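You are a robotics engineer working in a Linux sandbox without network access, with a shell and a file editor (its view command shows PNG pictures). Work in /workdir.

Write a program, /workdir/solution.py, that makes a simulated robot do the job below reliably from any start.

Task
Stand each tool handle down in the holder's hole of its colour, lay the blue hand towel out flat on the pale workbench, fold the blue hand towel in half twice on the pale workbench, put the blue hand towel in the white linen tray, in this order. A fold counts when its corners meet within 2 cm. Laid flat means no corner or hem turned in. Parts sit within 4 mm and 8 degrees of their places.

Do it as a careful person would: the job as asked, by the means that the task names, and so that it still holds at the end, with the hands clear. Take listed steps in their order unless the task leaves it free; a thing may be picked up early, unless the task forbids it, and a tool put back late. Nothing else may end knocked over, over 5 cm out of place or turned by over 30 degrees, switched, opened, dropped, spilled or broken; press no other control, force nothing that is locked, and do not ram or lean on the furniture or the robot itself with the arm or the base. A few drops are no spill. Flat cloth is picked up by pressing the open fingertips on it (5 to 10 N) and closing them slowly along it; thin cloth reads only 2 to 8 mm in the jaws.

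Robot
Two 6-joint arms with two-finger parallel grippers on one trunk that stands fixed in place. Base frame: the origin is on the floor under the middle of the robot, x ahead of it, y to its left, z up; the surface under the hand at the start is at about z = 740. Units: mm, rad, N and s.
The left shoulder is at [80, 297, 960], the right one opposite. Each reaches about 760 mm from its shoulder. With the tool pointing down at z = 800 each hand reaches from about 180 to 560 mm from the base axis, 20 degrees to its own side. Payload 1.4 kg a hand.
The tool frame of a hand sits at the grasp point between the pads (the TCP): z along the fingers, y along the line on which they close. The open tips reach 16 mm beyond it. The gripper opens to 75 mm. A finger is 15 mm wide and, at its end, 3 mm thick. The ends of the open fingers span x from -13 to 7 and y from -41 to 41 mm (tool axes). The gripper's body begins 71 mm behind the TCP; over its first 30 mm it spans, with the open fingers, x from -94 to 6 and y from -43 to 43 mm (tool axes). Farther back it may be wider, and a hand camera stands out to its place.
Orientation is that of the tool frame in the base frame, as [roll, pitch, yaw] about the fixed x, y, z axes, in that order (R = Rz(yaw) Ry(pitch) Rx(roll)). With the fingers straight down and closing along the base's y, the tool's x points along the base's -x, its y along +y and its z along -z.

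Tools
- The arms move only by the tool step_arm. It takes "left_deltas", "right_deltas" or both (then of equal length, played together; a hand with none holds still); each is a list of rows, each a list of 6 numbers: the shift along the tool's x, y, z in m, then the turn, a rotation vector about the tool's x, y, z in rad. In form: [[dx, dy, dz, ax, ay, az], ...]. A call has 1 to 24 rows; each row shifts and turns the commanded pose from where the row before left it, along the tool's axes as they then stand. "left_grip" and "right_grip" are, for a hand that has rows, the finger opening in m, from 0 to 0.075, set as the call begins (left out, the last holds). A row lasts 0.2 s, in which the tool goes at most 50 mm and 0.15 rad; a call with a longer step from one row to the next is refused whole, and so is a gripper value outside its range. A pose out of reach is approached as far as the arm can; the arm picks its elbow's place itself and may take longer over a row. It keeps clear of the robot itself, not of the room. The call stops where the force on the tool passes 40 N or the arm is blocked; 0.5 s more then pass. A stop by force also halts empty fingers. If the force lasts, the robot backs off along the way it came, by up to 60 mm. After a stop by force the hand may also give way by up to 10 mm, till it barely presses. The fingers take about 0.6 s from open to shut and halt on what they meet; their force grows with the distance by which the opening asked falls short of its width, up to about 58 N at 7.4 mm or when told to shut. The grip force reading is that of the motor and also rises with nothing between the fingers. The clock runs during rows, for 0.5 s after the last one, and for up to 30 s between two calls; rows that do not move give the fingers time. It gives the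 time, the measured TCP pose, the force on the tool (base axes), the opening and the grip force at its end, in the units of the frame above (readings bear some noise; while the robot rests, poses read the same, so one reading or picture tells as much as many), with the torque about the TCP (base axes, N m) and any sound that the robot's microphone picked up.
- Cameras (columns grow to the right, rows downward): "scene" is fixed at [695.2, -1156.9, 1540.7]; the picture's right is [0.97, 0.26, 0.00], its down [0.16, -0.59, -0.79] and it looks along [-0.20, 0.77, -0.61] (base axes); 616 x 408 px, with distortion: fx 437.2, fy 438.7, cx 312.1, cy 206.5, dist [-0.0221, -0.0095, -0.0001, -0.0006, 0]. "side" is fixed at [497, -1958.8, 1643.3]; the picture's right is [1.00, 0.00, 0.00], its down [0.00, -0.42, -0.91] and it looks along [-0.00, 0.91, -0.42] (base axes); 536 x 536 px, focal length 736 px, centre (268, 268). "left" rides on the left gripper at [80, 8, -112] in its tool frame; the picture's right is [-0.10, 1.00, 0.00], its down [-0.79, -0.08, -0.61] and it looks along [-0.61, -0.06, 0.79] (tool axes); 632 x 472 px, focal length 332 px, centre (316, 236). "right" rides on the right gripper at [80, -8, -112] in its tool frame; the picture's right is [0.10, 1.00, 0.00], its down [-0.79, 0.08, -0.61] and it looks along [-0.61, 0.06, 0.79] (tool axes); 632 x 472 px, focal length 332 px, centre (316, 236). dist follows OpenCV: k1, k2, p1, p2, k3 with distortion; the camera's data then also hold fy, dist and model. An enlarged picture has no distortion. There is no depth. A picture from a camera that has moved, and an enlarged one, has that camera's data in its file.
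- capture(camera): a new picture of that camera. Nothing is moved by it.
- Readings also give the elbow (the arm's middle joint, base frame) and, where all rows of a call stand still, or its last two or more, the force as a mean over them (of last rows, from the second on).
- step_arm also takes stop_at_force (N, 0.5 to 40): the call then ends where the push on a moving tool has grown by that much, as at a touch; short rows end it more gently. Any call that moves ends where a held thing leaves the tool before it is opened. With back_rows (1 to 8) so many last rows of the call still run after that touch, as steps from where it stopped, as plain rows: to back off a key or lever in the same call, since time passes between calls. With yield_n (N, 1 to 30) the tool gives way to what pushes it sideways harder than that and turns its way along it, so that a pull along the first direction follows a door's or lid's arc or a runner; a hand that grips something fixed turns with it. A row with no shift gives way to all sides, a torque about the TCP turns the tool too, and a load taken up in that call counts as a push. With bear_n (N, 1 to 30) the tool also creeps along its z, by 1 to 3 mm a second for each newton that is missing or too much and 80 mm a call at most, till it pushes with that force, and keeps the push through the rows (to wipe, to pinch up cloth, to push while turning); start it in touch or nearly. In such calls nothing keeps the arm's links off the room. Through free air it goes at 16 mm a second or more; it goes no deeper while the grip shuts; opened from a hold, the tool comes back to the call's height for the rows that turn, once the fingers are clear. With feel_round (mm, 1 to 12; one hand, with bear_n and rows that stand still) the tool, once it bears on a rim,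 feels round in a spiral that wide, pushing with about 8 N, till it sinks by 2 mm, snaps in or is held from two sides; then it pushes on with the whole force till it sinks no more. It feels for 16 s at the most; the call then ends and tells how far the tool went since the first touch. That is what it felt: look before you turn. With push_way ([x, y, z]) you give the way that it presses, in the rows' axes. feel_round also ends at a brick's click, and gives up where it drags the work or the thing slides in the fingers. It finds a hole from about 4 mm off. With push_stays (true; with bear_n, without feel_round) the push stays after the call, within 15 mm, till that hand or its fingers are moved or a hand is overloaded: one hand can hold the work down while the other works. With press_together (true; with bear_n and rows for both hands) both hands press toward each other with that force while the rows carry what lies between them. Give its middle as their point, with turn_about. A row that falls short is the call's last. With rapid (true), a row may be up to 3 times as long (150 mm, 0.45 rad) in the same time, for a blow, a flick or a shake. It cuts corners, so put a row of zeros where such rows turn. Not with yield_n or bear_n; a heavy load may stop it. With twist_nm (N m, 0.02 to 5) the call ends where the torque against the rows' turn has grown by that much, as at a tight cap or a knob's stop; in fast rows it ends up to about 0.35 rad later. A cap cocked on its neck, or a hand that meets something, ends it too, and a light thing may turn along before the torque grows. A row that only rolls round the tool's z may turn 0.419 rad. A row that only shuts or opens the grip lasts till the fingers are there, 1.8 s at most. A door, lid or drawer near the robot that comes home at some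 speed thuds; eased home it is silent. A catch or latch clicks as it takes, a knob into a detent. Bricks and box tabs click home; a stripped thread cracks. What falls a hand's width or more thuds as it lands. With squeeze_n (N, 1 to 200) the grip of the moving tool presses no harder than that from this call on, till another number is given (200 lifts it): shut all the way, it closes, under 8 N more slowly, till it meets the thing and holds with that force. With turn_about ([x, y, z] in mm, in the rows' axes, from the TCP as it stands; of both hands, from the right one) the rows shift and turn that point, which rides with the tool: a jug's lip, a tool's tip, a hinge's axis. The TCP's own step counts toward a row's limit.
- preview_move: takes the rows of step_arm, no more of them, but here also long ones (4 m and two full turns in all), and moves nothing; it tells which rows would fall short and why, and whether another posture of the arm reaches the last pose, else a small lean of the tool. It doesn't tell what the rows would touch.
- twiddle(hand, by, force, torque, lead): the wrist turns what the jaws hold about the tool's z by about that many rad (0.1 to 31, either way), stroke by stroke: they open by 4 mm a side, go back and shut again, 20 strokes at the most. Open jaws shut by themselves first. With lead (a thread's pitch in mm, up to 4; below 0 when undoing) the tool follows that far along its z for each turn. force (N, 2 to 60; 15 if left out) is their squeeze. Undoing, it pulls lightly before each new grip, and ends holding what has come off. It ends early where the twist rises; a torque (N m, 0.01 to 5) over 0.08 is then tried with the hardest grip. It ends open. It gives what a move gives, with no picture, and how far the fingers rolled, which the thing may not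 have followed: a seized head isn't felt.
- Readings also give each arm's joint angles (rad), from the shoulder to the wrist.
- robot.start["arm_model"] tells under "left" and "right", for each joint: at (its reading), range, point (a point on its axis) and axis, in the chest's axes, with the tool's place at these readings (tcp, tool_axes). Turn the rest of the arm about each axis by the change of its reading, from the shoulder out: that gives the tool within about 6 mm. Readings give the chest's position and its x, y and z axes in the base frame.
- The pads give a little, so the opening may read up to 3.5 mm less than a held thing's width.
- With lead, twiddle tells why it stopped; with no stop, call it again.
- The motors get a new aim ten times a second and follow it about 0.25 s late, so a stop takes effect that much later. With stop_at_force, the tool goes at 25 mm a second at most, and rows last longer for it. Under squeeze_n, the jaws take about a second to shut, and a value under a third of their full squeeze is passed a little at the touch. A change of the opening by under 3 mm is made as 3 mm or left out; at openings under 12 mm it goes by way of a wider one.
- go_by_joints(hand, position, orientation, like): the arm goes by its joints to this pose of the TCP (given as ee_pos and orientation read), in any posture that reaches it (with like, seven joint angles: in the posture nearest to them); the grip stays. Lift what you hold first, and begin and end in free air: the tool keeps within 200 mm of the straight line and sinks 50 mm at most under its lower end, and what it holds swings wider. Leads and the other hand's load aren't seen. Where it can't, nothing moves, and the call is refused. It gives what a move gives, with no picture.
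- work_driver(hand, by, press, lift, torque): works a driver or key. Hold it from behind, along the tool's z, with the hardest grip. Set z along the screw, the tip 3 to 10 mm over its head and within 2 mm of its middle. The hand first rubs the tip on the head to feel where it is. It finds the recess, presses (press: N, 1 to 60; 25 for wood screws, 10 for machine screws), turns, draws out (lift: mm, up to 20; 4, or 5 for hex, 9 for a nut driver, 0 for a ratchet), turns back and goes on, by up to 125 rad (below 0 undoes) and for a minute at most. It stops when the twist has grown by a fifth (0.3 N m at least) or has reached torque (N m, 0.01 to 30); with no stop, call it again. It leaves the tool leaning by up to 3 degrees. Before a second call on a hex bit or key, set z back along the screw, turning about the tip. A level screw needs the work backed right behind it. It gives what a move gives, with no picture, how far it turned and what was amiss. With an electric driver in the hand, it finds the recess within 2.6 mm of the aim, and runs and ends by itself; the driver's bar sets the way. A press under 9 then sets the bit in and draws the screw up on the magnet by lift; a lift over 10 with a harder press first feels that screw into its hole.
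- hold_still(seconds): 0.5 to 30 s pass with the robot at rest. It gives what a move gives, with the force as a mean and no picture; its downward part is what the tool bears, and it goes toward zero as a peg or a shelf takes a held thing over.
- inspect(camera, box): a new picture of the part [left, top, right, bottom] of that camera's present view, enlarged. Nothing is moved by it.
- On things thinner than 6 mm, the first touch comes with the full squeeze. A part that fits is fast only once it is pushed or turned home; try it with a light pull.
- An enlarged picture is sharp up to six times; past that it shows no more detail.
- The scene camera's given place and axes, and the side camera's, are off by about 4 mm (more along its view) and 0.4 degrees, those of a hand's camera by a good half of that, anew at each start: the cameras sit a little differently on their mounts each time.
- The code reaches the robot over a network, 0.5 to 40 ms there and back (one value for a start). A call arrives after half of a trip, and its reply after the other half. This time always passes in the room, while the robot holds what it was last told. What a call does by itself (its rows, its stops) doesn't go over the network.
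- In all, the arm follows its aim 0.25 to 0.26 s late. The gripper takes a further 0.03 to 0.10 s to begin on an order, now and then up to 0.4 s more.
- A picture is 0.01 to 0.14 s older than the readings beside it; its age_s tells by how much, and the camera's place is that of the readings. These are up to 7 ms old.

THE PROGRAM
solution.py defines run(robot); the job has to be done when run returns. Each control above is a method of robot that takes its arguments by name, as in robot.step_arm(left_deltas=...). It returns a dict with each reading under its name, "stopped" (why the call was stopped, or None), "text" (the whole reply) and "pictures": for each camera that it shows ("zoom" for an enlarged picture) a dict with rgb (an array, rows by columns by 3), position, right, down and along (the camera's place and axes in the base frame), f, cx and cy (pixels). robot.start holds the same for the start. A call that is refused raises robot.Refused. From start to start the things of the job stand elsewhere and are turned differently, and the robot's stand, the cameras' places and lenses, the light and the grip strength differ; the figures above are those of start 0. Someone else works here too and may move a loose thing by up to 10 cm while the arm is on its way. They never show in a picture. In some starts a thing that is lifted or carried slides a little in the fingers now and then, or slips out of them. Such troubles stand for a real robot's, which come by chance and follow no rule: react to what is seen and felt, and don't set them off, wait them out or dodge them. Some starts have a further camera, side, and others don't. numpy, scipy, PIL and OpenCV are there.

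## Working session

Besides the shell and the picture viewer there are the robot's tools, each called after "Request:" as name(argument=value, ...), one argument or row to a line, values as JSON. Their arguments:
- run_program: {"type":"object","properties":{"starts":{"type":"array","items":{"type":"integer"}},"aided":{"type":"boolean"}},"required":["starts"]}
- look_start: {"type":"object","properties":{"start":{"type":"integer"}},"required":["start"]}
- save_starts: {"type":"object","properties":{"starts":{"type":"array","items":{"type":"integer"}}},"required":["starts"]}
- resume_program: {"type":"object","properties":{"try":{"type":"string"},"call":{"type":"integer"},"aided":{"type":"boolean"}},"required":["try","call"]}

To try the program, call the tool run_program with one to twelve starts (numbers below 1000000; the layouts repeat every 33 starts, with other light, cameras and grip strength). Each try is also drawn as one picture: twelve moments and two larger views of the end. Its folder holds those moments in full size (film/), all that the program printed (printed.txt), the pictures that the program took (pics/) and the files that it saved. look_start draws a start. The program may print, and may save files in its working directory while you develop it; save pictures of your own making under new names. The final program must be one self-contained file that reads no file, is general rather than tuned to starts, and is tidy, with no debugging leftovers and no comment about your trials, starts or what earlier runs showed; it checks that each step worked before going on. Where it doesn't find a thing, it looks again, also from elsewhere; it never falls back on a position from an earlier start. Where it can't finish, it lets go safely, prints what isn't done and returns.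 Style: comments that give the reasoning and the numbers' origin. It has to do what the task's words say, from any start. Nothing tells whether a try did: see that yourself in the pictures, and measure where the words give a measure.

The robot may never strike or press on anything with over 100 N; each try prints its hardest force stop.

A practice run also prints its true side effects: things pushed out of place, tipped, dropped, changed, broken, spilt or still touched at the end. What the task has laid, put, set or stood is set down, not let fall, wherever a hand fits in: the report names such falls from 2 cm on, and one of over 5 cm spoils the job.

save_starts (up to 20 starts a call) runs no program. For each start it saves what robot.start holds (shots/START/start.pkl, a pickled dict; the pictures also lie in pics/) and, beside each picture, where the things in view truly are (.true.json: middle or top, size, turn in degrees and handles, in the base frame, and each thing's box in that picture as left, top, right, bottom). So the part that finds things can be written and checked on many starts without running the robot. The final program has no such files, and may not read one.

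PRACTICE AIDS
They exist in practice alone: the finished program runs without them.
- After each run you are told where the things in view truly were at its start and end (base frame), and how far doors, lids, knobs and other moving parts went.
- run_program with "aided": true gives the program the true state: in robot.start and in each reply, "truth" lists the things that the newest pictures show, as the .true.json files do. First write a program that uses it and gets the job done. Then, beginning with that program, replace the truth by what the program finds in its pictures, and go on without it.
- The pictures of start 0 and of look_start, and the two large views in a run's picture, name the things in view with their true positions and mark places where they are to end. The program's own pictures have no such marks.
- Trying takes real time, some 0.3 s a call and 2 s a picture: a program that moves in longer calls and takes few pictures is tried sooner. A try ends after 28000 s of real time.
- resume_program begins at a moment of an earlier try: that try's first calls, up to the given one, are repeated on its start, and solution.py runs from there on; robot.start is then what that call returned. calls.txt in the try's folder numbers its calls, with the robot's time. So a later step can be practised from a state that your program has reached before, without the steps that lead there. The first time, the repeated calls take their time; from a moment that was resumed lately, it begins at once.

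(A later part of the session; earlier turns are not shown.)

```bash
cd /workdir && cat src/65_towel.py
```

```text
# ---------------------------------------------------------------- handling cloth

# Where the left hand goes to look at the towel: x, offset from the middle of the free strip, z, yaw, lean.
# The right hand goes to the mirrored places.
TOWEL_LOOKOUTS = [(320, 190, 965, -80, -10), (290, 140, 990, -8, 0), (480, 140, 1000, -15, 27)]
SIDE = {"left": 1.0, "right": -1.0}
INSET = 16.0        # from a corner to the middle of the fingers, whose ends are 15 mm wide
# A way to gather a pleat: the push on the fingertips, the least opening that a good hold reads, and the stages of
# closing: the opening, how far the first finger is past the aim, and the pitch.  Empty fingers read up to 0.4 mm,
# a pleat of one layer about 2, of two layers 3 to 4 and of four layers 7 or more.
Gather = collections.namedtuple("Gather", "push reads stages")
# A scoop takes up a hem with a pleat only 15 mm high, which falls open again; a higher one topples and tucks the
# hem in.  One finger starts on the bench beside the hem, the other on the cloth, and they meet half way.
SCOOP = Gather(8, 1.1, [(37, -4, 2.5), (0, 14.5, 3.5)])
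# The folded towel is 4 mm thick.  The pitch just makes up for that, so the first finger pushes all four hems.
STACK = Gather(15, 5.5, [(52, -6, 4), (34, 9, 6), (16, 18, 9), (0, 26, 9)])
# In a pinch both fingers are on the cloth.  A second layer buckles with the first only under a firm push,
# and needs a higher pleat to reach between the pads.
PINCH = Gather(8, 1.1, [(37, -18.5, 0), (0, 0, 0)])
DOUBLE_PINCH = Gather(22, 2.7, [(43, -21.5, 0), (0, 0, 0)])


def lifted(poses, height):
    return {hand: raised(pose, height) for hand, pose in poses.items()}


def pitched(inward, degrees):
    """The turn that swings the fingers from straight down toward the heading `inward`."""
    return turn(np.radians(degrees) * vec(toward(inward - 90), 0))


class Grip:
    """How a hand takes the cloth: its fingers close along the heading `way`, which at a hem points into the cloth.
    Its yaw is counted from that heading."""

    def __init__(self, place, way, gather, yaw, lean):
        self.place, self.way, self.gather, self.yaw, self.lean = place, way, gather, yaw, lean
        self.span, self.stages = gather.stages[0][0], np.array(gather.stages[::-1]).T

    def pose(self, opening=None):
        opening = self.span if opening is None else opening
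        past, pitch = (np.interp(opening, self.stages[0], column) for column in self.stages[1:])
        rotation = pitched(self.way, pitch) @ facing(self.way + self.yaw, self.lean)
        across = rotation[:, 1] * np.sign(rotation[:2, 1] @ toward(self.way))
        tip = vec(self.place + past * toward(self.way), (BENCH if pitch else CLOTH) + 7 * abs(np.sin(np.radians(self.lean))))
        return tip - TIP * rotation[:, 2] + across * opening / 2, rotation


class Cloth:
    """What the hands can do with cloth on the free strip of bench between the tool board and the tray."""

    def __init__(self, rig, views, things):
        self.rig, self.arms = rig, rig.arms
        self.things = things                        # what the hands have to keep clear of, the holder first
        self.limit = things[0].middle[1] - 105      # the board reaches this far from the holder's middle
        self.edge = bench_edge(views, self.limit - 20)
        self.tray = find_tray(views)
        self.y = self.limit - 50 - TOWEL[1] / 2     # the middle of the strip
        self.towel, self.views, self.near = None, [], {}        # from the last survey, and from over the grips

    # ---- moving

    def go(self, *poses, **options):
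        """Move the hands through poses, each a dict by hand; being stopped on the way fails the step."""
        trouble = self.rig.move({hand: [pose[hand] for pose in poses] for hand in poses[0]}, **options)
        if trouble:
            raise Failed(trouble)

    def abreast(self, x, z, lean, width, yaw=0.0):
        """Both hands side by side over the strip, turned in by `yaw`."""
        return {hand: arm.eased((vec(x, self.y + SIDE[hand] * width / 2, z), facing(-SIDE[hand] * yaw, lean)))
                for hand, arm in self.arms.items()}

    def clear(self, poses, opening=50):
        """Whether the hands reach these poses and touch neither each other nor anything on the bench."""
        boxes = self.things + [BEAM] + ([self.tray] if self.tray else [])
        return (all(clear_of(boxes, pose, opening, 8) and self.arms[hand].reaches(pose) for hand, pose in poses.items())
                and (len(poses) == 1 or apart(poses, opening) > 27))

    def roomy(self, poses):
        """Poses above these, high enough to clear the standing tools.  The right hand makes room for both to turn."""
        most = {"left": np.inf, "right": poses["left"][0][1] - 310}
        return {hand: self.arms[hand].eased((np.clip(point, (285, -np.inf, 935), (540, most[hand], 1050)), rotation))
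                for hand, (point, rotation) in poses.items()}

    def here(self):
        return {hand: self.rig.pose(hand) for hand in HANDS}

    def way_to(self, poses):
        """The way to poses near the bench; a hand that has none stands aside."""
        poses = {**self.abreast(330, 950, 10, 560), **poses}
        return self.roomy(self.here()), self.roomy(poses), poses

    def allowed(self, poses):
        """Whether the robot would take the hands there, with 8 mm to spare toward its own body."""
        return self.rig.allows(*self.way_to({hand: (point - (8, 0, 0), rotation) for hand, (point, rotation) in poses.items()}))

    def hover(self, poses, opening=75):
        """Go to poses over the towel, and see that nobody has moved it meanwhile: no wood shows where it lay."""
        self.go(*self.way_to(poses), grips=dict.fromkeys(HANDS, opening))
        self.near = {hand: self.rig.look(hand) for hand in poses}
        for view in self.near.values():
            if (view.plan_mask(TABLE, CLOTH, shrunk(woody(view.rgb), 2)) & shrunk(self.towel.mask, 14)).sum() > 500:
                raise Failed("the towel has been moved")

    # ---- looking

    def survey(self):
        self.views = []
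        self.go(self.roomy(self.here()), grips=dict.fromkeys(HANDS, 75))
        for x, aside, z, yaw, lean in TOWEL_LOOKOUTS:
            self.go(self.abreast(x, z, lean, 2 * aside, -yaw))
            self.views += [self.rig.look(hand) for hand in HANDS]
        self.tray = find_tray(self.views) or self.tray
        self.towel = Towel(self.views)

    # ---- taking hold

    def press(self, poses, force):
        """Set the fingertips down at these poses and bear on them."""
        self.go(lifted(poses, 12), speed=90)
        self.rig.settle(lifted(poses, 12), 2.0)
        self.go(lifted(poses, 2), speed=50)
        self.rig.still(poses, 8 if force > 10 else 5, bear_n=force)

    def let_up(self, poses, height):
        """Lift after pressing, which has left the command some 20 mm too deep.  The robot may take the cloth's
        settling in the fingers for a slip and stop once."""
        for hand in poses:
            self.arms[hand].command = self.arms[hand].q.copy()
        if self.rig.move(lifted(poses, height + 20), speed=90):
            self.go(lifted(poses, height), speed=90)

    def slide(self, hand, start, end):
        """Draw the cloth over the bench under one hand's fingertips: it slides more easily on wood than on them."""
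        for lean, swerve in itertools.product((-12, -24, 0, 12, 24), (30, 60, 0, -30)):
            rotation = facing(heading(start - self.arms[hand].points[0][:2]) + swerve * SIDE[hand], lean)
            first, last = ({hand: (vec(place, CLOTH + 3) - TIP * rotation[:, 2], rotation)} for place in (start, end))
            if all(self.clear(poses, 16) for poses in (first, last, lifted(first, 50), lifted(last, 50))) and self.allowed(first):
                break
        else:
            raise Failed("the fingers can't get at the towel to draw it")
        self.hover(lifted(first, 50), 16)
        self.press(first, 4)
        rows = int(norm(end - start) / 16) + 1
        self.rig.follow({hand: [between(first[hand], last[hand], (k + 1) / rows) for k in range(rows)]}, pressing=True, bear_n=4)
        self.let_up({hand: self.rig.pose(hand)}, 30)

    def plan_grips(self, spots, swerves=(0, 8, -8, 16, -16)):
        """The most natural grips that the robot can make, or None.  `spots` gives each hand's place, way and gather.
        The hands face each other, leaning apart to make room."""
        options = {hand: [] for hand in spots}
        for hand, swerve, lean in itertools.product(spots, swerves, (8, 4, 0, 13, 18, 24, -4, -8, -16, -24)):
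            grip = Grip(*spots[hand], swerve - 90 * SIDE[hand], lean)
            if self.clear({hand: grip.pose()}) and self.clear({hand: raised(grip.pose(), 40)}, 75):
                # Pressed while it leans, a hand skates inward, so the one that presses harder leans less.
                options[hand].append((abs(swerve - swerves[0]) / 6 + grip.gather.push * ((lean - 5) / 40) ** 2, grip))
        previews = 0
        for choice in sorted(itertools.product(*options.values()), key=lambda choice: sum(cost for cost, _ in choice)):
            grips = {hand: grip for hand, (_, grip) in zip(spots, choice)}
            poses = {hand: grip.pose() for hand, grip in grips.items()}
            if previews < 10 and (len(poses) == 1 or apart(poses, 50) > 36 + 2 * previews):
                previews += 1
                if self.allowed(poses):
                    return grips
        return None

    def above(self, grips, height):
        return {hand: self.arms[hand].tilted(raised(grip.pose(), height)) for hand, grip in grips.items()}

    def work_fingers(self, grips, openings):
        """Press the fingertips on the cloth and take them through these openings.  Hand and fingers move by turns:
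        if both move at once, the robot takes the cloth's buckling for a slip, and lets up."""
        stages = [{hand: grip.pose(opening) for hand, grip in grips.items()} for opening in openings]
        push = next(iter(grips.values())).gather.push
        self.press(stages[0], push)
        for (before, after), opening in zip(itertools.pairwise(stages), openings[1:]):
            rows = {}
            for hand, (point, rotation) in before.items():
                # The fingers drag the hand about as they close; most of that is taken back at each stage.
                shift = after[hand][0] - point + 0.6 * vec((point - self.rig.pose(hand)[0])[:2], 0)
                rows[f"{hand}_deltas"] = [list(vec(rotation.T @ shift / 1000, rotvec(rotation.T @ after[hand][1])))]
            if self.rig.call("step_arm", bear_n=push, **rows)["stopped"]:
                self.rig.still(grips, 8, bear_n=push)
            self.rig.still(grips, 2, grips=dict.fromkeys(grips, opening), bear_n=push)
        self.let_up(stages[-1], 10)

    def take(self, grips):
        """Gather the pleats, all in the same way, with the hands over their places, and lift them a little.
        The fingers close by 6 mm at a time: in longer jerks a lower layer is left behind."""
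        span = next(iter(grips.values())).span
        for _ in range(3):
            self.go(self.above(grips, 40), grips=dict.fromkeys(grips, span))
            self.work_fingers(grips, [*range(span, 12, -6), 0])
            grips = {hand: grip for hand, grip in grips.items() if self.arms[hand].opening < grip.gather.reads}
            if not grips:
                return
            if set(grips) <= set(self.holding()):       # only some of the layers: smooth them out again
                self.work_fingers(grips, [0, span / 2, span])
            for grip in grips.values():     # a little farther in, the fingers meet other threads
                grip.place = grip.place + 4 * toward(grip.way + grip.yaw)
        raise Failed("the fingers keep missing the cloth, or a layer of it")

    def holding(self):
        return [hand for hand in HANDS if SCOOP.reads < self.arms[hand].opening < 16]

    def carry(self, *poses, **options):
        """Move with the cloth in the fingers.  A stop with the cloth still held is no reason to give up: with an
        arm stretched out, its friction alone can read as a push."""
        for _ in range(3):
            trouble = self.rig.move({hand: [pose[hand] for pose in poses] for hand in poses[0]}, **options)
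            if set(poses[0]) - set(self.holding()):
                raise Failed("the towel has slipped out of the fingers")
            if not trouble:
                return
            poses = poses[np.argmin([norm(pose["right"][0] - self.rig.pose("right")[0]) for pose in poses]):]
        raise Failed(trouble)

    def release(self, hands, opening=50):
        """Open the fingers, draw them back off the cloth, and rise."""
        self.rig.still(hands, 4, grips=dict.fromkeys(hands, opening))
        back = {hand: (point - 30 * rotation[:, 2], rotation) for hand in hands for point, rotation in [self.rig.pose(hand)]}
        self.go(back, {hand: self.arms[hand].tilted(raised(pose, 35)) for hand, pose in back.items()}, speed=80)

    def holds(self, hand, place, z, way, pitch, lean):
        """The pose of a hand that holds cloth which trails toward `way`, as near as its wrist and reach allow."""
        arm = self.arms[hand]
        radial = heading(place - arm.points[0][:2])
        yaw = radial + np.clip(wrap(way - 90 * SIDE[hand] - radial), -104, 104)       # the wrist rolls by 118 degrees
        return arm.tilted((vec(place, z), pitched(way, pitch) @ facing(yaw, lean)))

    def pair(self, middle, z, way, pitch, width, leans=(8, 8)):
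        """Both hands, facing each other along an edge of the cloth that runs across the heading `way`."""
        return {hand: self.holds(hand, middle + SIDE[hand] * width / 2 * toward(way + 90), z, way, pitch, lean)
                for hand, lean in zip(HANDS, leans)}
```

```bash
cd /workdir && cat src/70_towelwork.py src/90_run.py
```

```text
# ---------------------------------------------------------------- spreading, folding and putting away the towel

# The swing that lays the towel out, row by row: x from its far end, height from the hanging one, pitch.  The hands
# go forward briskly and come back down as the free hem swings out, so that it lands flat and pointing away.
SWING = [(-130, 0, 95), (-65, 0, 95), (0, 0, 95), (0, -15, 95), (-8, -53, 92), (-45, -75, 88), (-90, -97, 84),
         (-135, -125, 78), (-175, -160, 70)]
SWING_END = 700.0       # the arms reach no farther at that height
# A fold: each hand's gather with its way in from the side and along from the middle, the heading toward which
# (sign 1) or from which (-1) the halves trail, how they are laid, and how far the fingers then open.
# Laying goes by how far the hands still are from its end, their height, and their pitch toward the trailing cloth.
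# They go along faster than they sink, or the lower edge digs in and turns under.  The half that comes to lie on top
# goes round the inside of the bend and gains some millimetres, the fewer the more the fingers point along the cloth.
Fold = collections.namedtuple("Fold", "holds way sign laying opening")
# The first fold is turned as it hangs, so that the hands can face each other across it for the second.
FIRST_FOLD = Fold([(PINCH, 14, -2), (PINCH, 14, -3.5)], 56, -1,
                  [(264, 270, 5), (250, 245, 10), (151, 196, 10), (50, 85, 10), (15, 50, 10), (0, 35, 10)], 50)
# For the second, the right hand has two loose hems.  At the left hand the first fold joins the layers.
SECOND_FOLD = Fold([(PINCH, 19, 0), (DOUBLE_PINCH, 21, 0)], 0, 1,
                   [(215, 175, 25), (205, 150, 28), (160, 136, 35), (95, 100, 45), (35, 55, 55), (0, 30, 55)], 30)
INTO_TRAY = [(245, 305, 15), (238, 245, 15), (150, 200, 15), (50, 90, 15), (15, 55, 10), (0, 42, 5)]
STEPS = ["lay the towel out flat", "fold the towel once", "fold the towel twice", "put the towel in the tray"]
SHAPES = [TOWEL, TOWEL / (2, 1), TOWEL / 2]


class Towelwork(Cloth):

    # ---- laying it out flat

    @staticmethod
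    def lies(towel, size, slack):
        """Whether the outline is a rectangle of that size."""
        box, stray = towel.rectangle()
        return np.all(np.abs(2 * box.half - sorted(size)[::-1]) < slack) and stray < slack

    def free_hem(self, towel):
        """The left and right corner of a short hem that lies free on the robot's side of the towel, or None."""
        def doubt(pair):
            left, right = pair
            length = (right.index - left.index) % len(towel.rim)
            return (min(left.flaw, 3) + min(right.flaw, 3) + abs(length - TOWEL[1]) / 20
                    + (wrap(heading(left.point - right.point) - 90) / 50) ** 2)

        pair = min(itertools.permutations(towel.corners, 2), key=doubt, default=None)
        return dict(zip(HANDS, pair)) if pair and doubt(pair) < 7 else None

    @staticmethod
    def spot(hand, corner):
        """Where a hand scoops up the short hem at its corner, and the way into the cloth."""
        along = corner.ahead if hand == "left" else corner.behind
        return corner.point + INSET * along, heading(along) + 90 * SIDE[hand]

    def draw(self, corners):
        """Draw the corner that lies worst toward where the hands can best take it."""
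        best = {hand: vec(self.edge + 145, self.y + SIDE[hand] * 105) for hand in corners}
        hand = max(corners, key=lambda hand: norm(corners[hand].point - best[hand]))
        inside = 54 * corners[hand].inward
        self.slide(hand, corners[hand].point + inside, best[hand] + inside)

    def take_hem(self, corners, grips):
        self.hover(self.above(grips, 75))
        for hand, grip in grips.items():
            point = corners[hand].point
            near = Towel([self.near[hand]], Grid(point - 100, point + 100, 0.5))
            corner = min(near.corners, key=lambda corner: norm(corner.point - point), default=None)
            if not corner or norm(corner.point - point) > 25:
                raise Failed("the corner is no longer where it was")
            grip.place = near.border(*self.spot(hand, corner))
        self.take(grips)

    def swing_out(self):
        """Hang the towel from the held hem, and lay it out with that hem near the robot."""
        width, top = 245, BENCH + TOWEL[0] + 3

        def at(x, z, pitch):
            return self.pair(vec(x, self.y), z, 0, pitch, width)

        self.carry(at(310, 900, 5), at(340, 1020, 35), at(420, 1150, 65), at(SWING_END - 195, top + 5, 92), speed=150)
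        for width in np.arange(253, TOWEL[1] + 5, 10):      # spread the hands till the hem holds them back
            self.carry(at(SWING_END - 195, top, 95), speed=60)
            reached = norm(self.rig.pose("left")[0] - self.rig.pose("right")[0])
            if reached < width - 9:
                break
        width = reached
        self.rig.call("hold_still", seconds=2)
        swing = [at(SWING_END + dx, top + dz, pitch) for dx, dz, pitch in SWING]
        trouble = self.rig.follow({hand: [poses[hand] for poses in swing] for hand in HANDS}, rapid=True)
        if trouble:
            raise Failed(trouble)
        near = max(self.edge + 40, 255)
        self.carry(at(near + 70, BENCH + 95, 15), at(near + 30, BENCH + 50, 5), at(near, BENCH + 41, 0), speed=130)
        self.release(HANDS)

    def pat(self, towel):
        """Press down the small tents that the scoops have left at the near corners."""
        _, left, right, _ = towel.sides(0)
        across = unit(left - right)
        way = heading(across) - 90
        grips = self.plan_grips({hand: (corner + 14 * toward(way) - 11 * SIDE[hand] * across, way, PINCH)
                                 for hand, corner in zip(HANDS, (left, right))})
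        if grips:
            poses = {hand: grip.pose() for hand, grip in grips.items()}
            self.hover(self.above(grips, 45), 0)
            self.press(poses, PINCH.push)
            self.let_up(poses, 25)

    def spread(self, towel):
        """One step toward a flat towel."""
        corners = self.free_hem(towel)
        if not corners:
            raise Failed("no short hem lies free")
        grips = self.plan_grips({hand: (*self.spot(hand, corner), SCOOP) for hand, corner in corners.items()})
        if grips:
            self.take_hem(corners, grips)
            self.swing_out()
        else:
            self.draw(corners)

    # ---- folding it

    def aim(self, hand, grip, inset, length):
        """Correct a grip by the hand's own view of its side of the piece; both ends may be in it, `length` apart."""
        near = Towel([self.rig.look(hand)], Grid(grip.place - 200, grip.place + 200, 1.0))
        inward = toward(grip.way - 90 * SIDE[hand])
        grip.place = near.border(grip.place - inset * inward, heading(inward)) + inset * inward
        offsets = near.rim - grip.place
        along = offsets[np.abs(offsets @ inward - 10) < 10] @ toward(grip.way)
        if len(along) and abs(np.ptp(along) - length) < 14:
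            grip.place += (along.max() + along.min()) / 2 * toward(grip.way)

    def fold(self, towel, fold, middle):
        """Fold the piece across its length.  Taken up by the middle of its long sides, the two halves hang side by
        side.  They are laid down together about `middle`."""
        far_left, near_left, near_right, far_right = towel.sides(towel.rectangle()[0].yaw)
        left, right = (far_left + near_left) / 2, (far_right + near_right) / 2
        half, across = (norm(far_left - near_left) + norm(far_right - near_right)) / 4, unit(left - right)
        lying = heading(across) - 90
        spots = {hand: (towel.border(place, lying - 90 * SIDE[hand]) - SIDE[hand] * inset * across + shift * toward(lying), lying, gather)
                 for hand, place, (gather, inset, shift) in zip(HANDS, (left, right), fold.holds)}
        grips = self.plan_grips(spots, swerves=(0,)) or self.plan_grips(spots)
        if not grips:
            raise Failed("the hands can't get at the towel to fold it")
        self.hover(self.above(grips, 75), grips["left"].span)
        if grips["left"].gather is grips["right"].gather:
            self.take(grips)
        else:       # one after the other; the first draws the cloth a little toward itself
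            for (hand, grip), (_, inset, _) in zip(grips.items(), fold.holds):
                self.aim(hand, grip, inset, 2 * half)
                self.take({hand: grip})
        left, right = (grip.place for grip in grips.values())
        held = norm(left - right) + 3, [grip.lean for grip in grips.values()]
        path = [self.pair(middle + fold.sign * (short + 15 - half / 2) * toward(fold.way), BENCH + z, fold.way, fold.sign * pitch, *held)
                for short, z, pitch in fold.laying]
        self.carry(*[self.pair((left + right) / 2, BENCH + z, lying, pitch, *held) for z, pitch in ((0.7 * half, 5), (half + 36, 20))],
                   path[0], speed=120)
        self.rig.call("hold_still", seconds=2)
        self.carry(*path[1:], speed=110)
        self.release(HANDS, fold.opening)

    # ---- putting it away

    def look_in_tray(self):
        """Two views from over the tray, which also tell where it now stands."""
        arm, views = self.arms["right"], []
        for x in (330, 480):
            place = vec(x, self.tray.middle[1] + 30 if self.tray else -430)
            pose = arm.tilted((vec(place, 1000), facing(heading(place - arm.points[0][:2]), 0)))
            self.go(*self.way_to({"right": pose})[1:], grips={"right": 75})
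            views.append(self.rig.look("right"))
        self.tray = find_tray(views) or self.tray
        if not self.tray:
            raise Failed("the tray is nowhere to be seen")
        return views

    def stow(self, towel):
        """Scoop up the folded towel by the short side with its hems, near the corners so that they stay together,
        and lay it along the tray."""
        self.look_in_tray()
        far_left, near_left, near_right, far_right = towel.sides(0)
        along = (far_left + near_left - far_right - near_right) / 2
        length, way = norm(along), heading(along)
        grips = self.plan_grips({"right": (far_right + 60 * unit(near_right - far_right), way, STACK)}, swerves=(180, 188, 172))
        if not grips:
            raise Failed("the hand can't get at the folded towel")
        grip, arm = grips["right"], self.arms["right"]
        aside = norm((near_right + far_right) / 2 - grip.place)

        def over(share, z):
            return {"right": arm.tilted((vec(grip.place + share * along, BENCH + z), facing(way + grip.yaw)))}

        def at(short, z, pitch):
            yaw = self.tray.yaw
            place = self.tray.middle + aside * toward(yaw - 90) + (short - length / 2 + 22) * toward(yaw)
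            return {"right": arm.tilted((vec(place, TRAY_FLOOR + z), pitched(yaw, pitch) @ facing(yaw - 90)))}

        self.hover(self.above(grips, 60), grip.span)
        self.take(grips)
        self.carry(over(0.2, 0.5 * length), over(0.5, length + 75), at(*INTO_TRAY[0]), speed=120)
        self.rig.call("hold_still", seconds=1.5)
        self.carry(*[at(*step) for step in INTO_TRAY[1:]], speed=110)
        self.release(["right"], 40)

    def in_tray(self):
        views = self.look_in_tray()
        try:
            return self.tray.distance(Towel(views, z=TRAY_FLOOR + 3).rim).max() < 5
        except Failed:
            return False

    # ---- the whole job

    def let_go(self):
        """After a failed step: cloth that is still held is laid down, trailing away from the robot."""
        hands = self.holding()
        with contextlib.suppress(Failed):
            if hands and max(self.rig.pose(hand)[0][2] for hand in hands) > BENCH + 70:
                for x, z, pitch in ((520, 1150, 60), (480, 960, 40), (self.edge + 120, 800, 5)):
                    poses = self.pair(vec(x, self.y), z, 0, pitch, 220)
                    self.rig.move({hand: poses[hand] if hand in hands else self.abreast(330, 1000, 10, 640)[hand] for hand in HANDS}, speed=140)
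        with contextlib.suppress(Failed):
            self.release(HANDS)

    def run(self):
        """Look, and take the next step from how the towel lies.  Returns the steps that aren't done."""
        done, patted, failures = 0, False, 0
        for _ in range(20):
            try:
                self.survey()
                towel = self.towel
                uneven = done >= 2 and self.lies(towel, SHAPES[2], 45) and not self.lies(towel, SHAPES[2], 14)
                done = 3 if uneven else next((k + 1 for k in range(min(done + 1, 3)) if self.lies(towel, SHAPES[k], 14)), 0)
                if done == 0:
                    patted = False
                    self.spread(towel)
                elif done == 1 and not patted:
                    patted = True
                    self.pat(towel)
                elif done == 1:
                    self.fold(towel, FIRST_FOLD, vec(max(414, self.edge + 198), min(self.limit - 202, 0)))
                elif done == 2:
                    self.fold(towel, SECOND_FOLD, vec(435, self.y - 20))
                else:
                    self.stow(towel)
                    if self.in_tray():
                        return STEPS[2:3] if uneven else []
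                failures = 0
            except Failed as failure:
                print(f"the towel: {failure}")
                self.let_go()
                failures += 1
                if failures == 4:
                    break
        return STEPS[done:]


# ---------------------------------------------------------------- the job

def run(robot):
    rig = Rig(robot)
    undone = [f"stand the {colour} tool in its hole" for colour in COLOURS] + STEPS
    try:
        views = calibrate(rig)
        tools = Toolwork(rig, views)
        undone = [f"stand the {colour} tool in its hole" for colour in tools.run()] + STEPS
        if tools.holes:
            undone = undone[:-len(STEPS)] + Towelwork(rig, views, tools.holder()).run()
    except Failed as failure:
        print(f"stopped: {failure}")
    print("not done: " + "; ".join(undone) if undone else "all done")
```

```bash
cd /workdir && ls -d */ | head; ls -ld --time-style=full-iso tries/12* tries/11[5-9]* 2>/dev/null | awk '{print $7,$9}'; cat exp/hooks.py exp/t50.py exp/t82.py exp/snap.py lg.sh
```

```text
__pycache__/
exp/
pics/
runs/
shots/
src/
start0/
S=SIDE
def truth(rig,msg,h='left',look=True):
    if look: rig.look(h)
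    t=rig.robot.truth.get('blue hand towel')
    if not t: return
    c=np.array(t['own_corners']); d=lambda i,j: round(norm(c[i]-c[j]))
    log('  ',rig.robot.n,msg,c.astype(int).tolist(),'open',t['lies_open'],'top',t['top_z'],'pairs',d(0,3),d(1,2),'spread',max(d(i,j) for i in range(4) for j in range(4)))
_survey=Cloth.survey; NS=[0]
def survey(w):
    _survey(w); T=w.towel; NS[0]+=1; save_chart(w,'%02d'%NS[0]); truth(w.rig,'   ',look=False); checkpoint(w.rig,'%02d'%NS[0],keep(w)); return T
Cloth.survey=survey
_take=Cloth.take
def take(w,grips,*a):
    log('  take',[(g.place.round(),round(g.way),g.yaw,g.lean) for g in grips.values()])
    try: _take(w,grips,*a)
    finally:
        log('  held',[w.arms[h].opening for h in grips]); [close_up(w.rig,h,'held') for h in grips]; truth(w.rig,'taken',look=False); sheet(6)
Cloth.take=take
_lit=Towelwork.look_in_tray
def lit(w):
    vs=_lit(w); NS[0]+=1; dump('views_t%02d'%NS[0],[v.__dict__ for v in vs]); log('  tray',w.tray.middle,round(w.tray.yaw)); truth(w.rig,'tray',look=False)
    SN.append(cv2.resize(vs[0].rgb,(400,299),interpolation=cv2.INTER_AREA)); sheet(6); return vs
Towelwork.look_in_tray=lit
def begin(robot):
    rig=Rig(Spy(robot)); views=calibrate(rig); checkpoint(rig,'cal'); dump('views_cal',[w.__dict__ for w in views])
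    tw=Toolwork(rig,views); tw.find_holes(views); return rig,Towelwork(rig,views,tw.holder())
def again(robot,path):
    rig,w=revive(robot,path); w.views=load_views(path.replace('cp_','views_')); w.towel=Towel(w.views); return rig,w
_call=Rig.call
def call(rig,name,**kw):
    r=_call(rig,name,**kw)
    if name=='preview_move' and 'fall short' in r['text']: log('   preview',rig.robot.n,r['text'][:260].replace('\n',' / '))
    return r
Rig.call=call
_print=print
def print(*a): log('PRINT',*a)
def stand_tools(w):
    m=w.things[0]
    if len(w.things)==1: w.things+=[Box(m.middle+k*36*m.axes[0],0,24,24,HOLDER_TOP+120) for k in range(-2,3)]
OPEN=[]
_call3=Rig.call
def call3(rig,name,**kw):
    r=_call3(rig,name,**kw)
    if name=='step_arm' and any(k.endswith('_grip') for k in kw): OPEN.append([(rig.arms[h].opening,round(rig.arms[h].force[2])) for h in HANDS if h+'_deltas' in kw])
    return r
Rig.call=call3
_wf=Cloth.work_fingers
def wf(w,grips,openings):
    OPEN.clear(); _wf(w,grips,openings)
    if openings[0]: log('    fingers',*['/'.join('%.1f@%d'%x for x in o) for o in OPEN])
Cloth.work_fingers=wf
def lopsided(self, hand, way):
    view, point = self.rig.look(hand), self.rig.pose(hand)[0][:2]
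    offsets = Towel([view], Grid(point - 220, point + 220, 1.0)).rim - point
    along = offsets[np.abs(SIDE[hand] * offsets @ toward(way + 90) + 15) < 15] @ toward(way)
    return round(along.max() + along.min()) if len(along) else None
_take2=Cloth.take
def take2(w,grips):
    _take2(w,grips); g=next(iter(grips.values()))
Cloth.take=take2
def mism(rig,way,msg,pairs=((3,0),(2,1))):
    rig.look('right'); c=np.array(rig.robot.truth['blue hand towel']['own_corners']); A=np.array([vec(toward(way),0),vec(toward(way+90),0),UP])
    log('   ',rig.robot.n,msg,*[(A@(c[i]-c[j])).round().astype(int) for i,j in pairs],'pitch',[round(float(np.degrees(np.arcsin(rig.pose(h)[1][:2,2]@toward(way))))) for h in HANDS],'elbow',[round(float(rig.arms[h].q[2]),2) for h in HANDS],'F',[round(norm(rig.arms[h].force)) for h in HANDS])
_fold=Towelwork.fold
def fold(w,towel,f,middle):
    n=[0]; pairs=((3,0),(2,1)) if f is FIRST_FOLD else ((3,0),(1,0),(2,0))
    def carry(*a,**k):
        Cloth.carry(w,*a,**k); n[0]+=1; mism(w.rig,f.way,['hang','laid'][n[0]-1],pairs)
    w.carry=carry
    try: _fold(w,towel,f,middle)
    finally: del w.carry
Towelwork.fold=fold
_aim=Towelwork.aim
def aim(w,h,g,*a):
    p=g.place.copy(); _aim(w,h,g,*a); log('  aim',h,'along %.1f inward %.1f'%((g.place-p)@toward(g.way),(g.place-p)@toward(g.way-90*SIDE[h])))
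Towelwork.aim=aim
LIMIT=10
_s2=Cloth.survey
def s2(w):
    if NS[0]>=LIMIT: raise RuntimeError('enough')
    _s2(w)
Cloth.survey=s2
def main(robot):
    rig,w=begin(robot); stand_tools(w); log('edge',w.edge,'limit',w.limit,'tray',w.tray and (w.tray.middle,w.tray.yaw)); print('left over',w.run())
def trial(w,gather,name,lean=4,fromcorner=60):
    rig=w.rig; towel=w.towel; arm=w.arms['right']
    far_left, near_left, near_right, far_right = towel.sides(0)
    along = (far_left + near_left - far_right - near_right) / 2
    length, way = norm(along), heading(along)
    grip=Grip(far_right + fromcorner * unit(near_right - far_right), way, gather, 270, lean); grips={'right':grip}
    w.hover(w.above(grips,60),grip.span); p=grip.place.copy()
    grip.place=Towel([w.near['right']],Grid(p-100,p+100,.5)).border(p,way); log('TRIAL',name,'border moved %.1f'%((grip.place-p)@toward(way)))
    c=np.array(rig.robot.truth['blue hand towel']['own_corners'])[[3,0,1,2],:2]@toward(way); log('   stagger bottom..top',c-c.min())
    w.go(w.above(grips,40),grips={'right':grip.span}); w.work_fingers(grips,[*range(grip.span,12,-6),0])
    close_up(rig,'right',name+' %.1f'%arm.opening,45); sheet(6)
    c=np.array(rig.robot.truth['blue hand towel']['own_corners'])[[3,0,1,2]]-arm.pose[0]; log('   held',arm.opening,'hems along',c[:,:2]@toward(way),'z',c[:,2])
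    def at(short,z,pitch): return {'right':arm.tilted((vec(p+(short+20)*toward(way),BENCH+z),pitched(way,pitch)@facing(way-90)))}
    w.carry(at(0.2*length,0.5*length,0),at(0.5*length,length+75,0),at(*INTO_TRAY[0]),speed=120); rig.call('hold_still',seconds=1.5)
    c=stack(rig,'hang')
    w.carry(*[at(*s) for s in INTO_TRAY[1:]],speed=110); w.release(['right'],40)
    w.survey(); c=np.array(rig.robot.truth['blue hand towel']['own_corners'])
    if max(norm(a-b) for a in c for b in c)>30: raise RuntimeError('spoilt')
def main(robot):
    rig,w=again(robot,'122_start444/cp_05')
    w.fold(w.towel,SECOND_FOLD,vec(435,w.y-20)); w.survey()
    trial(w,STACK,'old')
    trial(w,Gather(15,5,[(52,-6,4),(34,12,6),(16,30,10),(0,44,10)]),'first finger does all')
    trial(w,Gather(15,5,[(67,-7,3.5),(34,20,6),(16,34,10),(0,44,10)]),'four segments')
    trial(w,Gather(12,5,[(43,-5,5),(25,10,8),(0,28,10)]),'short')
def hem(w,h,p,inward):
    T=Towel([w.rig.look(h)],Grid(p-80,p+80,0.5)); s=np.arange(-70,70,.5)
    pts=p+s[:,None]*toward(inward); return pts[np.argmax(T.covers(pts))]
def snap(rig,h,name):
    im=rig.look(h).rgb[110:260,190:440].copy(); cv2.putText(im,name,(2,12),0,.42,(255,0,0)); SN.append(im)
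SN=[]
def sheet(cols):
    ims=SN+[np.zeros_like(SN[0])]*(-len(SN)%cols); cv2.imwrite('sheet.png',np.vstack([np.hstack(ims[i:i+cols]) for i in range(0,len(ims),cols)])[...,::-1])
def close_up(rig,h,name,reach=42,up=0):
    p=rig.pose(h); im=cv2.resize(rig.look_closely(h,p[0]+(8-up)*p[1][:,2],reach).rgb,(400,299),interpolation=cv2.INTER_AREA); cv2.putText(im,name,(2,12),0,.45,(255,0,0)); SN.append(im)
#!/bin/bash
# lg.sh RUN : short logs
for d in /workdir/runs/$1*; do echo "== $(basename $d)"; grep -v "^CHECKPOINT\|^   [0-9][0-9] [0-9]* open" $d/log.txt | sed -E 's/array//g; s/np.float64//g; s/ +/ /g; s/; the commanded pose is now the measured one//; s/, 74[0-9]\]/]/g; s/hand would fall short: row [0-9, ]*//' | cut -c1-${2:-150}; done
```

```bash
cd /workdir && cat src/30_rig.py src/60_towel_sight.py src/45_room.py
```

```text
# ---------------------------------------------------------------- moving and looking

class Rig:
    """The robot, driven in true coordinates."""

    ROW = 0.2       # seconds

    def __init__(self, robot):
        self.robot = robot
        self.arms = {hand: Arm(hand, robot.start) for hand in HANDS}
        self.gripper = {hand: None for hand in HANDS}       # the pixels that the open gripper covers
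        self.gains = {hand: 1.0 for hand in HANDS}          # these take out each camera's colour cast
        self.clock = self.calm_at = 0.0

    def call(self, name, **arguments):
        try:
            reply = getattr(self.robot, name)(**arguments)
        except self.robot.Refused as refusal:
            raise Failed(f"{name} was refused: {refusal}") from refusal
        if "clock" in reply:
            self.clock = reply["clock"]
            for arm in self.arms.values():
                arm.read(reply)
        return reply

    def pose(self, hand):
        return self.arms[hand].pose

    def follow(self, paths, grips=None, pressing=False, **options):
        """Play equally long lists of poses, a row each.  Returns why the robot stopped short, or None."""
        arms = [self.arms[hand] for hand in paths]
        ahead = list(np.stack([arm.commands(paths[arm.hand]) for arm in arms], axis=1))
        elbows = np.array([[arm.q for arm in arms]] + ahead)[..., 2]
        scale = 3 if options.get("rapid") else 1
        options.update({f"{hand}_grip": width / 1000 for hand, width in (grips or {}).items()})
        while ahead:
            rows = []
            while ahead and len(rows) < 24:
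                row = np.array([arm.row(arm.command, angles) for arm, angles in zip(arms, ahead[0])])
                if np.any(np.linalg.norm(row.reshape(-1, 2, 3), axis=2) > scale * vec(0.049, 0.147)):
                    ahead.insert(0, (ahead[0] + [arm.command for arm in arms]) / 2)
                    continue
                rows.append(row)
                for arm, angles in zip(arms, ahead.pop(0)):
                    arm.command = angles
            try:
                reply = self.call("step_arm", **{f"{hand}_deltas": [row[k].tolist() for row in rows] for k, hand in enumerate(paths)}, **options)
            except Failed as refusal:
                reply = {"stopped": str(refusal), "text": ""}
            astray = max(norm(arm.chain(arm.command)[0] - arm.chain(arm.q)[0]) for arm in arms)
            trouble = reply["stopped"] or ("out of reach" if "out of reach" in reply["text"] and astray > 25 else None)
            if trouble or not pressing:
                for hand in paths:
                    self.resync(hand)
            if trouble:
                return trouble
        # After a move with the elbow nearly straight, the hand takes two seconds to come to where it is read.
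        if np.any((elbows.min(axis=0) < 1.0) & (np.ptp(elbows, axis=0) > 0.1)):
            self.calm_at = self.clock + 2.5
        return None

    def calm(self):
        if self.calm_at > self.clock + 0.5:
            self.call("hold_still", seconds=self.calm_at - self.clock)

    def resync(self, hand):
        """In free air a motor rests within its friction of the command, so any more is error in the record."""
        arm = self.arms[hand]
        arm.command = arm.q + np.clip(arm.command - arm.q, -1.25 * arm.FRICTION, 1.25 * arm.FRICTION)

    def move(self, targets, speed=190.0, spin=0.55, **options):
        """Go straight through each hand's poses, all hands in step; speed in mm/s, spin in rad/s."""
        targets = {hand: [self.pose(hand)] + (way if isinstance(way, list) else [way]) for hand, way in targets.items()}
        paths = {hand: [] for hand in targets}
        for k in range(1, max(map(len, targets.values()))):
            legs = {hand: (way[min(k - 1, len(way) - 1)], way[min(k, len(way) - 1)]) for hand, way in targets.items()}
            seconds = max(max(norm(b[0] - a[0]) / speed, norm(rotvec(a[1].T @ b[1])) / spin) for a, b in legs.values())
            count = max(1, int(np.ceil(seconds / self.ROW)))
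            for hand, (a, b) in legs.items():
                paths[hand] += [between(a, b, (i + 1) / count) for i in range(count)]
        return self.follow(paths, **options)

    def allows(self, *poses):
        """Whether the robot would take the hands through these poses (dicts by hand) without meeting itself."""
        rows, parts = {}, 24 // len(poses)
        for hand in poses[0]:
            arm = self.arms[hand]
            legs = itertools.pairwise([arm.pose] + [pose[hand] for pose in poses])
            try:
                angles = [arm.command] + arm.commands([between(a, b, k / parts) for a, b in legs for k in range(1, parts + 1)])
            except OutOfReach:
                return False
            rows[f"{hand}_deltas"] = [arm.row(a, b).tolist() for a, b in itertools.pairwise(angles)]
        return "fall short" not in self.call("preview_move", **rows)["text"]

    def settle(self, targets, within=1.5):
        """Take out what friction left over; returns the largest distance that remains."""
        self.calm()
        for attempt in range(5):
            misses = {hand: norm(self.pose(hand)[0] - pose[0]) for hand, pose in targets.items()}
            astray = {hand: [targets[hand]] for hand, miss in misses.items() if miss > within}
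            if not astray or attempt == 4:
                return max(misses.values())
            self.follow(astray)

    def still(self, hands, rows, grips=None, **options):
        """Rows that leave the command where it is."""
        options.update({f"{hand}_deltas": [[0.0] * 6] * rows for hand in hands})
        options.update({f"{hand}_grip": width / 1000 for hand, width in (grips or {}).items()})
        return self.call("step_arm", **options)

    def look(self, hand):
        arm = self.arms[hand]
        self.calm()
        picture = self.call("capture", camera=hand)["pictures"][hand]
        return View(picture, arm.camera_pose(arm.pose), self.gripper[hand], self.gains[hand])

    def look_closely(self, hand, point, reach):
        """An enlarged picture of what lies within `reach` of a point in the hand camera's present view."""
        arm = self.arms[hand]
        self.calm()
        view = View(arm.picture, arm.camera_pose(arm.pose))
        size = vec(view.rgb.shape[1::-1])
        half = reach * view.f / norm(point - view.position) * size / size[1]
        middle = np.clip(view.project(point), half, size - half)
        picture = self.call("inspect", camera=hand, box=[int(v) for v in vec(middle - half, middle + half)])["pictures"]["zoom"]
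        return View(picture, arm.camera_pose(arm.pose), gains=self.gains[hand])


# ---------------------------------------------------------------- seeing the towel

CLOTH = BENCH + 2.0     # top of one layer of the towel
TABLE = Grid((120, -760), (860, 480), 1.0)
# Sizes measured in pictures.
TOWEL = vec(472, 294)
TRAY, TRAY_RIM, TRAY_FLOOR = vec(320, 225), BENCH + 30, BENCH + 4


def bluish(rgb):
    """The towel has 1.6 times as much blue as red, wood 0.6 and white or grey things at most 1.1.
    Its blurred border is taken up to where it is half wood."""
    red, green, blue = channels(rgb)
    return grown((blue > 1.25 * red) & (blue > 1.04 * green), 2) & (blue > 0.95 * red)


def blackish(rgb):
    """The robot's own dark grey."""
    return (rgb.max(axis=2) < 75) & (np.ptp(rgb, axis=2) < 12)


def silhouette(views, colour, grid, z):
    """Which cells of the level plane z have that colour, and which are seen at all.  What stands up covers too
    much in a slanting view, never too little: so one view of something else there decides."""
    inside, outside = np.zeros(grid.shape, bool), np.zeros(grid.shape, bool)
    places = grid.places().astype(np.float32)
    for view in views:
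        mask = colour(view.rgb)
        seen = view.plan_mask(grid, z, ~grown(shrunk(blackish(view.rgb) & ~mask, 2), 4))
        seen &= np.linalg.norm(places - view.position[:2].astype(np.float32), axis=2) < 1.9 * (view.position[2] - z)
        mask = view.plan_mask(grid, z, mask)
        inside |= seen & mask
        outside |= seen & ~mask
    return inside & ~outside, inside | outside


def bench_edge(views, limit):
    """The x of the bench's near edge, for y up to `limit`.  The bench's grain runs along that edge and the floor's
    boards run across it, so the floor is three times as streaky along y."""
    grid = Grid((BEAM.half[1], limit - 550), (400, limit), 1.5)
    streaks, counts = np.zeros((2, grid.shape[0]))
    for view in views:
        plan, seen = view.plan(grid)
        seen, grey = shrunk(seen & woody(plan), 1), np.log(plan[..., 1] + 8.0)
        seen = seen[:, 2:] & seen[:, :-2]
        streaks += (np.minimum(np.abs(grey[:, 2:] - grey[:, :-2]), 0.1) * seen).sum(axis=1)
        counts += seen.sum(axis=1)
    rows = np.flatnonzero(counts > 50)
    streaks, before = streaks[rows] / counts[rows], np.arange(1, len(rows))
    step = np.cumsum(streaks - streaks.mean())[:-1] / np.sqrt(before * before[::-1])
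    return grid.low[0] + grid.step * rows[step.argmax()]


def find_tray(views):
    """The large white rectangle on the bench, or None."""
    grid = Grid((120, -860), (860, 480), 2.0)
    white = silhouette(views, whitish, grid, TRAY_RIM)[0]
    for patch in patches(grown(shrunk(shrunk(grown(white, 3), 3), 8), 8), 0.3 * TRAY.prod() / grid.step ** 2):
        middle, size, degrees = cv2.minAreaRect(grid.place(outline(patch)).astype(np.float32))
        if np.abs(sorted(size) - TRAY[::-1]).max() < 25:
            return Box(middle, wrap(2 * (degrees + (90 if size[1] > size[0] else 0))) / 2, *TRAY, TRAY_RIM)
    return None


def rim(mask, grid):
    """The outline of a mask as points 1 mm apart, anticlockwise."""
    points = ndimage.gaussian_filter1d(grid.place(outline(mask)), 1.5 / grid.step, axis=0, mode="wrap")
    if cv2.contourArea(points.astype(np.float32), oriented=True) < 0:
        points = points[::-1]
    points = np.vstack([points, points[:1]])
    along = np.r_[0, np.cumsum(np.linalg.norm(np.diff(points, axis=0), axis=1))]
    return np.column_stack([np.interp(np.arange(along[-1]), along, points[:, k]) for k in range(2)])


class Corner:
    """A place where the outline juts out."""

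    def __init__(self, points, index):
        self.index = index
        self.point = points[index]
        around = np.roll(points, -index, axis=0)
        (a, self.ahead, rough_a), (b, self.behind, rough_b) = fit_line(around[5:36]), fit_line(around[:-36:-1][4:])
        self.angle = np.degrees(np.arctan2(cross(self.ahead, self.behind), self.ahead @ self.behind)) % 360
        self.inward = toward(heading(self.ahead) + self.angle / 2)
        # The towel's own corner is square and sharp, with straight hems; a fold's is blunt or round.
        apex = a + self.ahead * cross(b - a, self.behind) / max(cross(self.ahead, self.behind), 0.1)
        self.flaw = abs(self.angle - 90) / 20 + max(norm(apex - self.point) - 2, 0) / 3 + (rough_a + rough_b) / 2
        if self.flaw < 1:
            self.point = apex


def corners_of(points):
    """The corners along an outline."""
    ahead, behind = np.roll(points, -22, axis=0) - points, np.roll(points, 22, axis=0) - points
    angle = np.degrees(np.arctan2(cross(ahead, behind), (ahead * behind).sum(axis=1))) % 360
    sharpest = (angle == ndimage.minimum_filter1d(angle, 51, mode="wrap")) & (angle < 140)
    return [Corner(points, index) for index in np.flatnonzero(sharpest)]


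class Towel:
    """The towel as it lies, from views of it."""

    def __init__(self, views, grid=TABLE, z=CLOTH):
        blue, seen = silhouette(views, bluish, grid, z)
        # Gaps between the views count as towel where it lies all round them.
        found = patches(blue | (~seen & shrunk(grown(blue, 12 / grid.step), 12 / grid.step)), 2000 / grid.step ** 2)
        if not found:
            raise Failed("the towel is not in sight")
        self.grid, self.mask = grid, ndimage.binary_fill_holes(found[0])
        self.area = self.mask.sum() * grid.step ** 2
        self.rim = rim(self.mask, grid)
        self.middle = grid.places()[self.mask].mean(axis=0)
        self.corners = corners_of(self.rim)

    def border(self, place, way):
        """Where a line toward the heading `way` enters the towel near this place."""
        line = place + np.arange(-30, 30, 0.5)[:, None] * toward(way)
        return line[np.argmax(self.grid.sample(self.mask, line))]

    def rectangle(self):
        """The rectangle that most of the outline follows, and how far the outline strays from it at worst."""
        middle, size, degrees = cv2.minAreaRect(self.rim.astype(np.float32))
        box = Box(middle, wrap(2 * (degrees + (90 if size[1] > size[0] else 0))) / 2, max(size), min(size), CLOTH)

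        def strays(x):
            return Box(x[:2], *x[2:], CLOTH).distance(self.rim)

        x = optimize.least_squares(strays, vec(box.middle, box.yaw, 2 * box.half), loss="cauchy", f_scale=3).x
        return Box(x[:2], *x[2:], CLOTH), np.abs(strays(x)).max()

    def sides(self, way):
        """The rectangle's four corners: far left, near left, near right and far right, when one looks toward the
        heading `way`.  The hems may be bowed, so each corner comes from the stretches right beside it."""
        box = self.rectangle()[0]
        quarters = round(wrap(way - box.yaw) / 90)
        box = Box(box.middle, box.yaw + 90 * quarters, *(2 * np.roll(box.half, quarters)), CLOTH)
        corners = []
        for signs in np.array([(1, 1), (-1, 1), (-1, -1), (1, -1)]):
            inward = box.half - signs * ((self.rim - box.middle) @ box.axes.T)
            beside = (np.abs(inward) < 20) & (np.abs(inward[:, ::-1] - 33) < 18)
            offsets = [np.median(inward[beside[:, axis], axis]) if beside[:, axis].any() else 0 for axis in range(2)]
            corners.append(box.middle + signs * (box.half - offsets) @ box.axes)
        return corners


# ---------------------------------------------------------------- keeping clear of things

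class Box:
    """A thing standing on the bench: its middle, the heading of its length, its size and the height of its top."""

    def __init__(self, middle, yaw, length, width, top):
        self.middle, self.yaw, self.half, self.top = vec(middle)[:2], yaw, vec(length, width) / 2, top
        self.axes = np.array([toward(yaw), toward(yaw + 90)])

    def distance(self, points):
        """In plan; negative inside."""
        return (np.abs((np.asarray(points)[..., :2] - self.middle) @ self.axes.T) - self.half).max(axis=-1)

    def corners(self):
        return self.middle + (self.half * [[1, 1], [-1, 1], [-1, -1], [1, -1]]) @ self.axes


BEAM = Box((0, 0), 90, 900, 300, 885)       # the robot's own shoulder beam


def hand_points(pose, opening):
    """Points on the skin of a gripper.  A finger is a wedge, upright on the camera's side and slanting on the other."""
    finger = opening / 2
    # Slices across the tool's z: z, x from, x to, half the width.
    slices = np.array([(TIP, -10, 6, finger + 3), (-10, -35, 6, finger + 12), (-45, -94, 6, max(finger + 25, 43)),
                       (-100, -94, 6, 45), (-170, -80, -10, 35)])
    points = [vec(x0 + (x1 - x0) * u, half * v, z)
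              for a, b in itertools.pairwise(slices) for z, x0, x1, half in np.linspace(a, b, 4)
              for u in np.linspace(0, 1, 5) for v in (-1, 0, 1)]
    camera = [vec(103 + dx, y, -130 + dz) for dx, dz in ((16, 0), (-16, 0), (0, 16), (0, -16)) for y in (-20, 20)]
    return pose[0] + np.array(points + camera) @ pose[1].T


def clear_of(boxes, pose, opening, margin=2.0):
    points = hand_points(pose, opening)
    return not any(np.any((box.distance(points) < margin) & (points[:, 2] < box.top + margin)) for box in boxes)


def apart(poses, opening):
    """The gap between the two grippers."""
    left, right = (hand_points(poses[hand], opening) for hand in HANDS)
    return np.linalg.norm(left[:, None] - right, axis=2).min()
```

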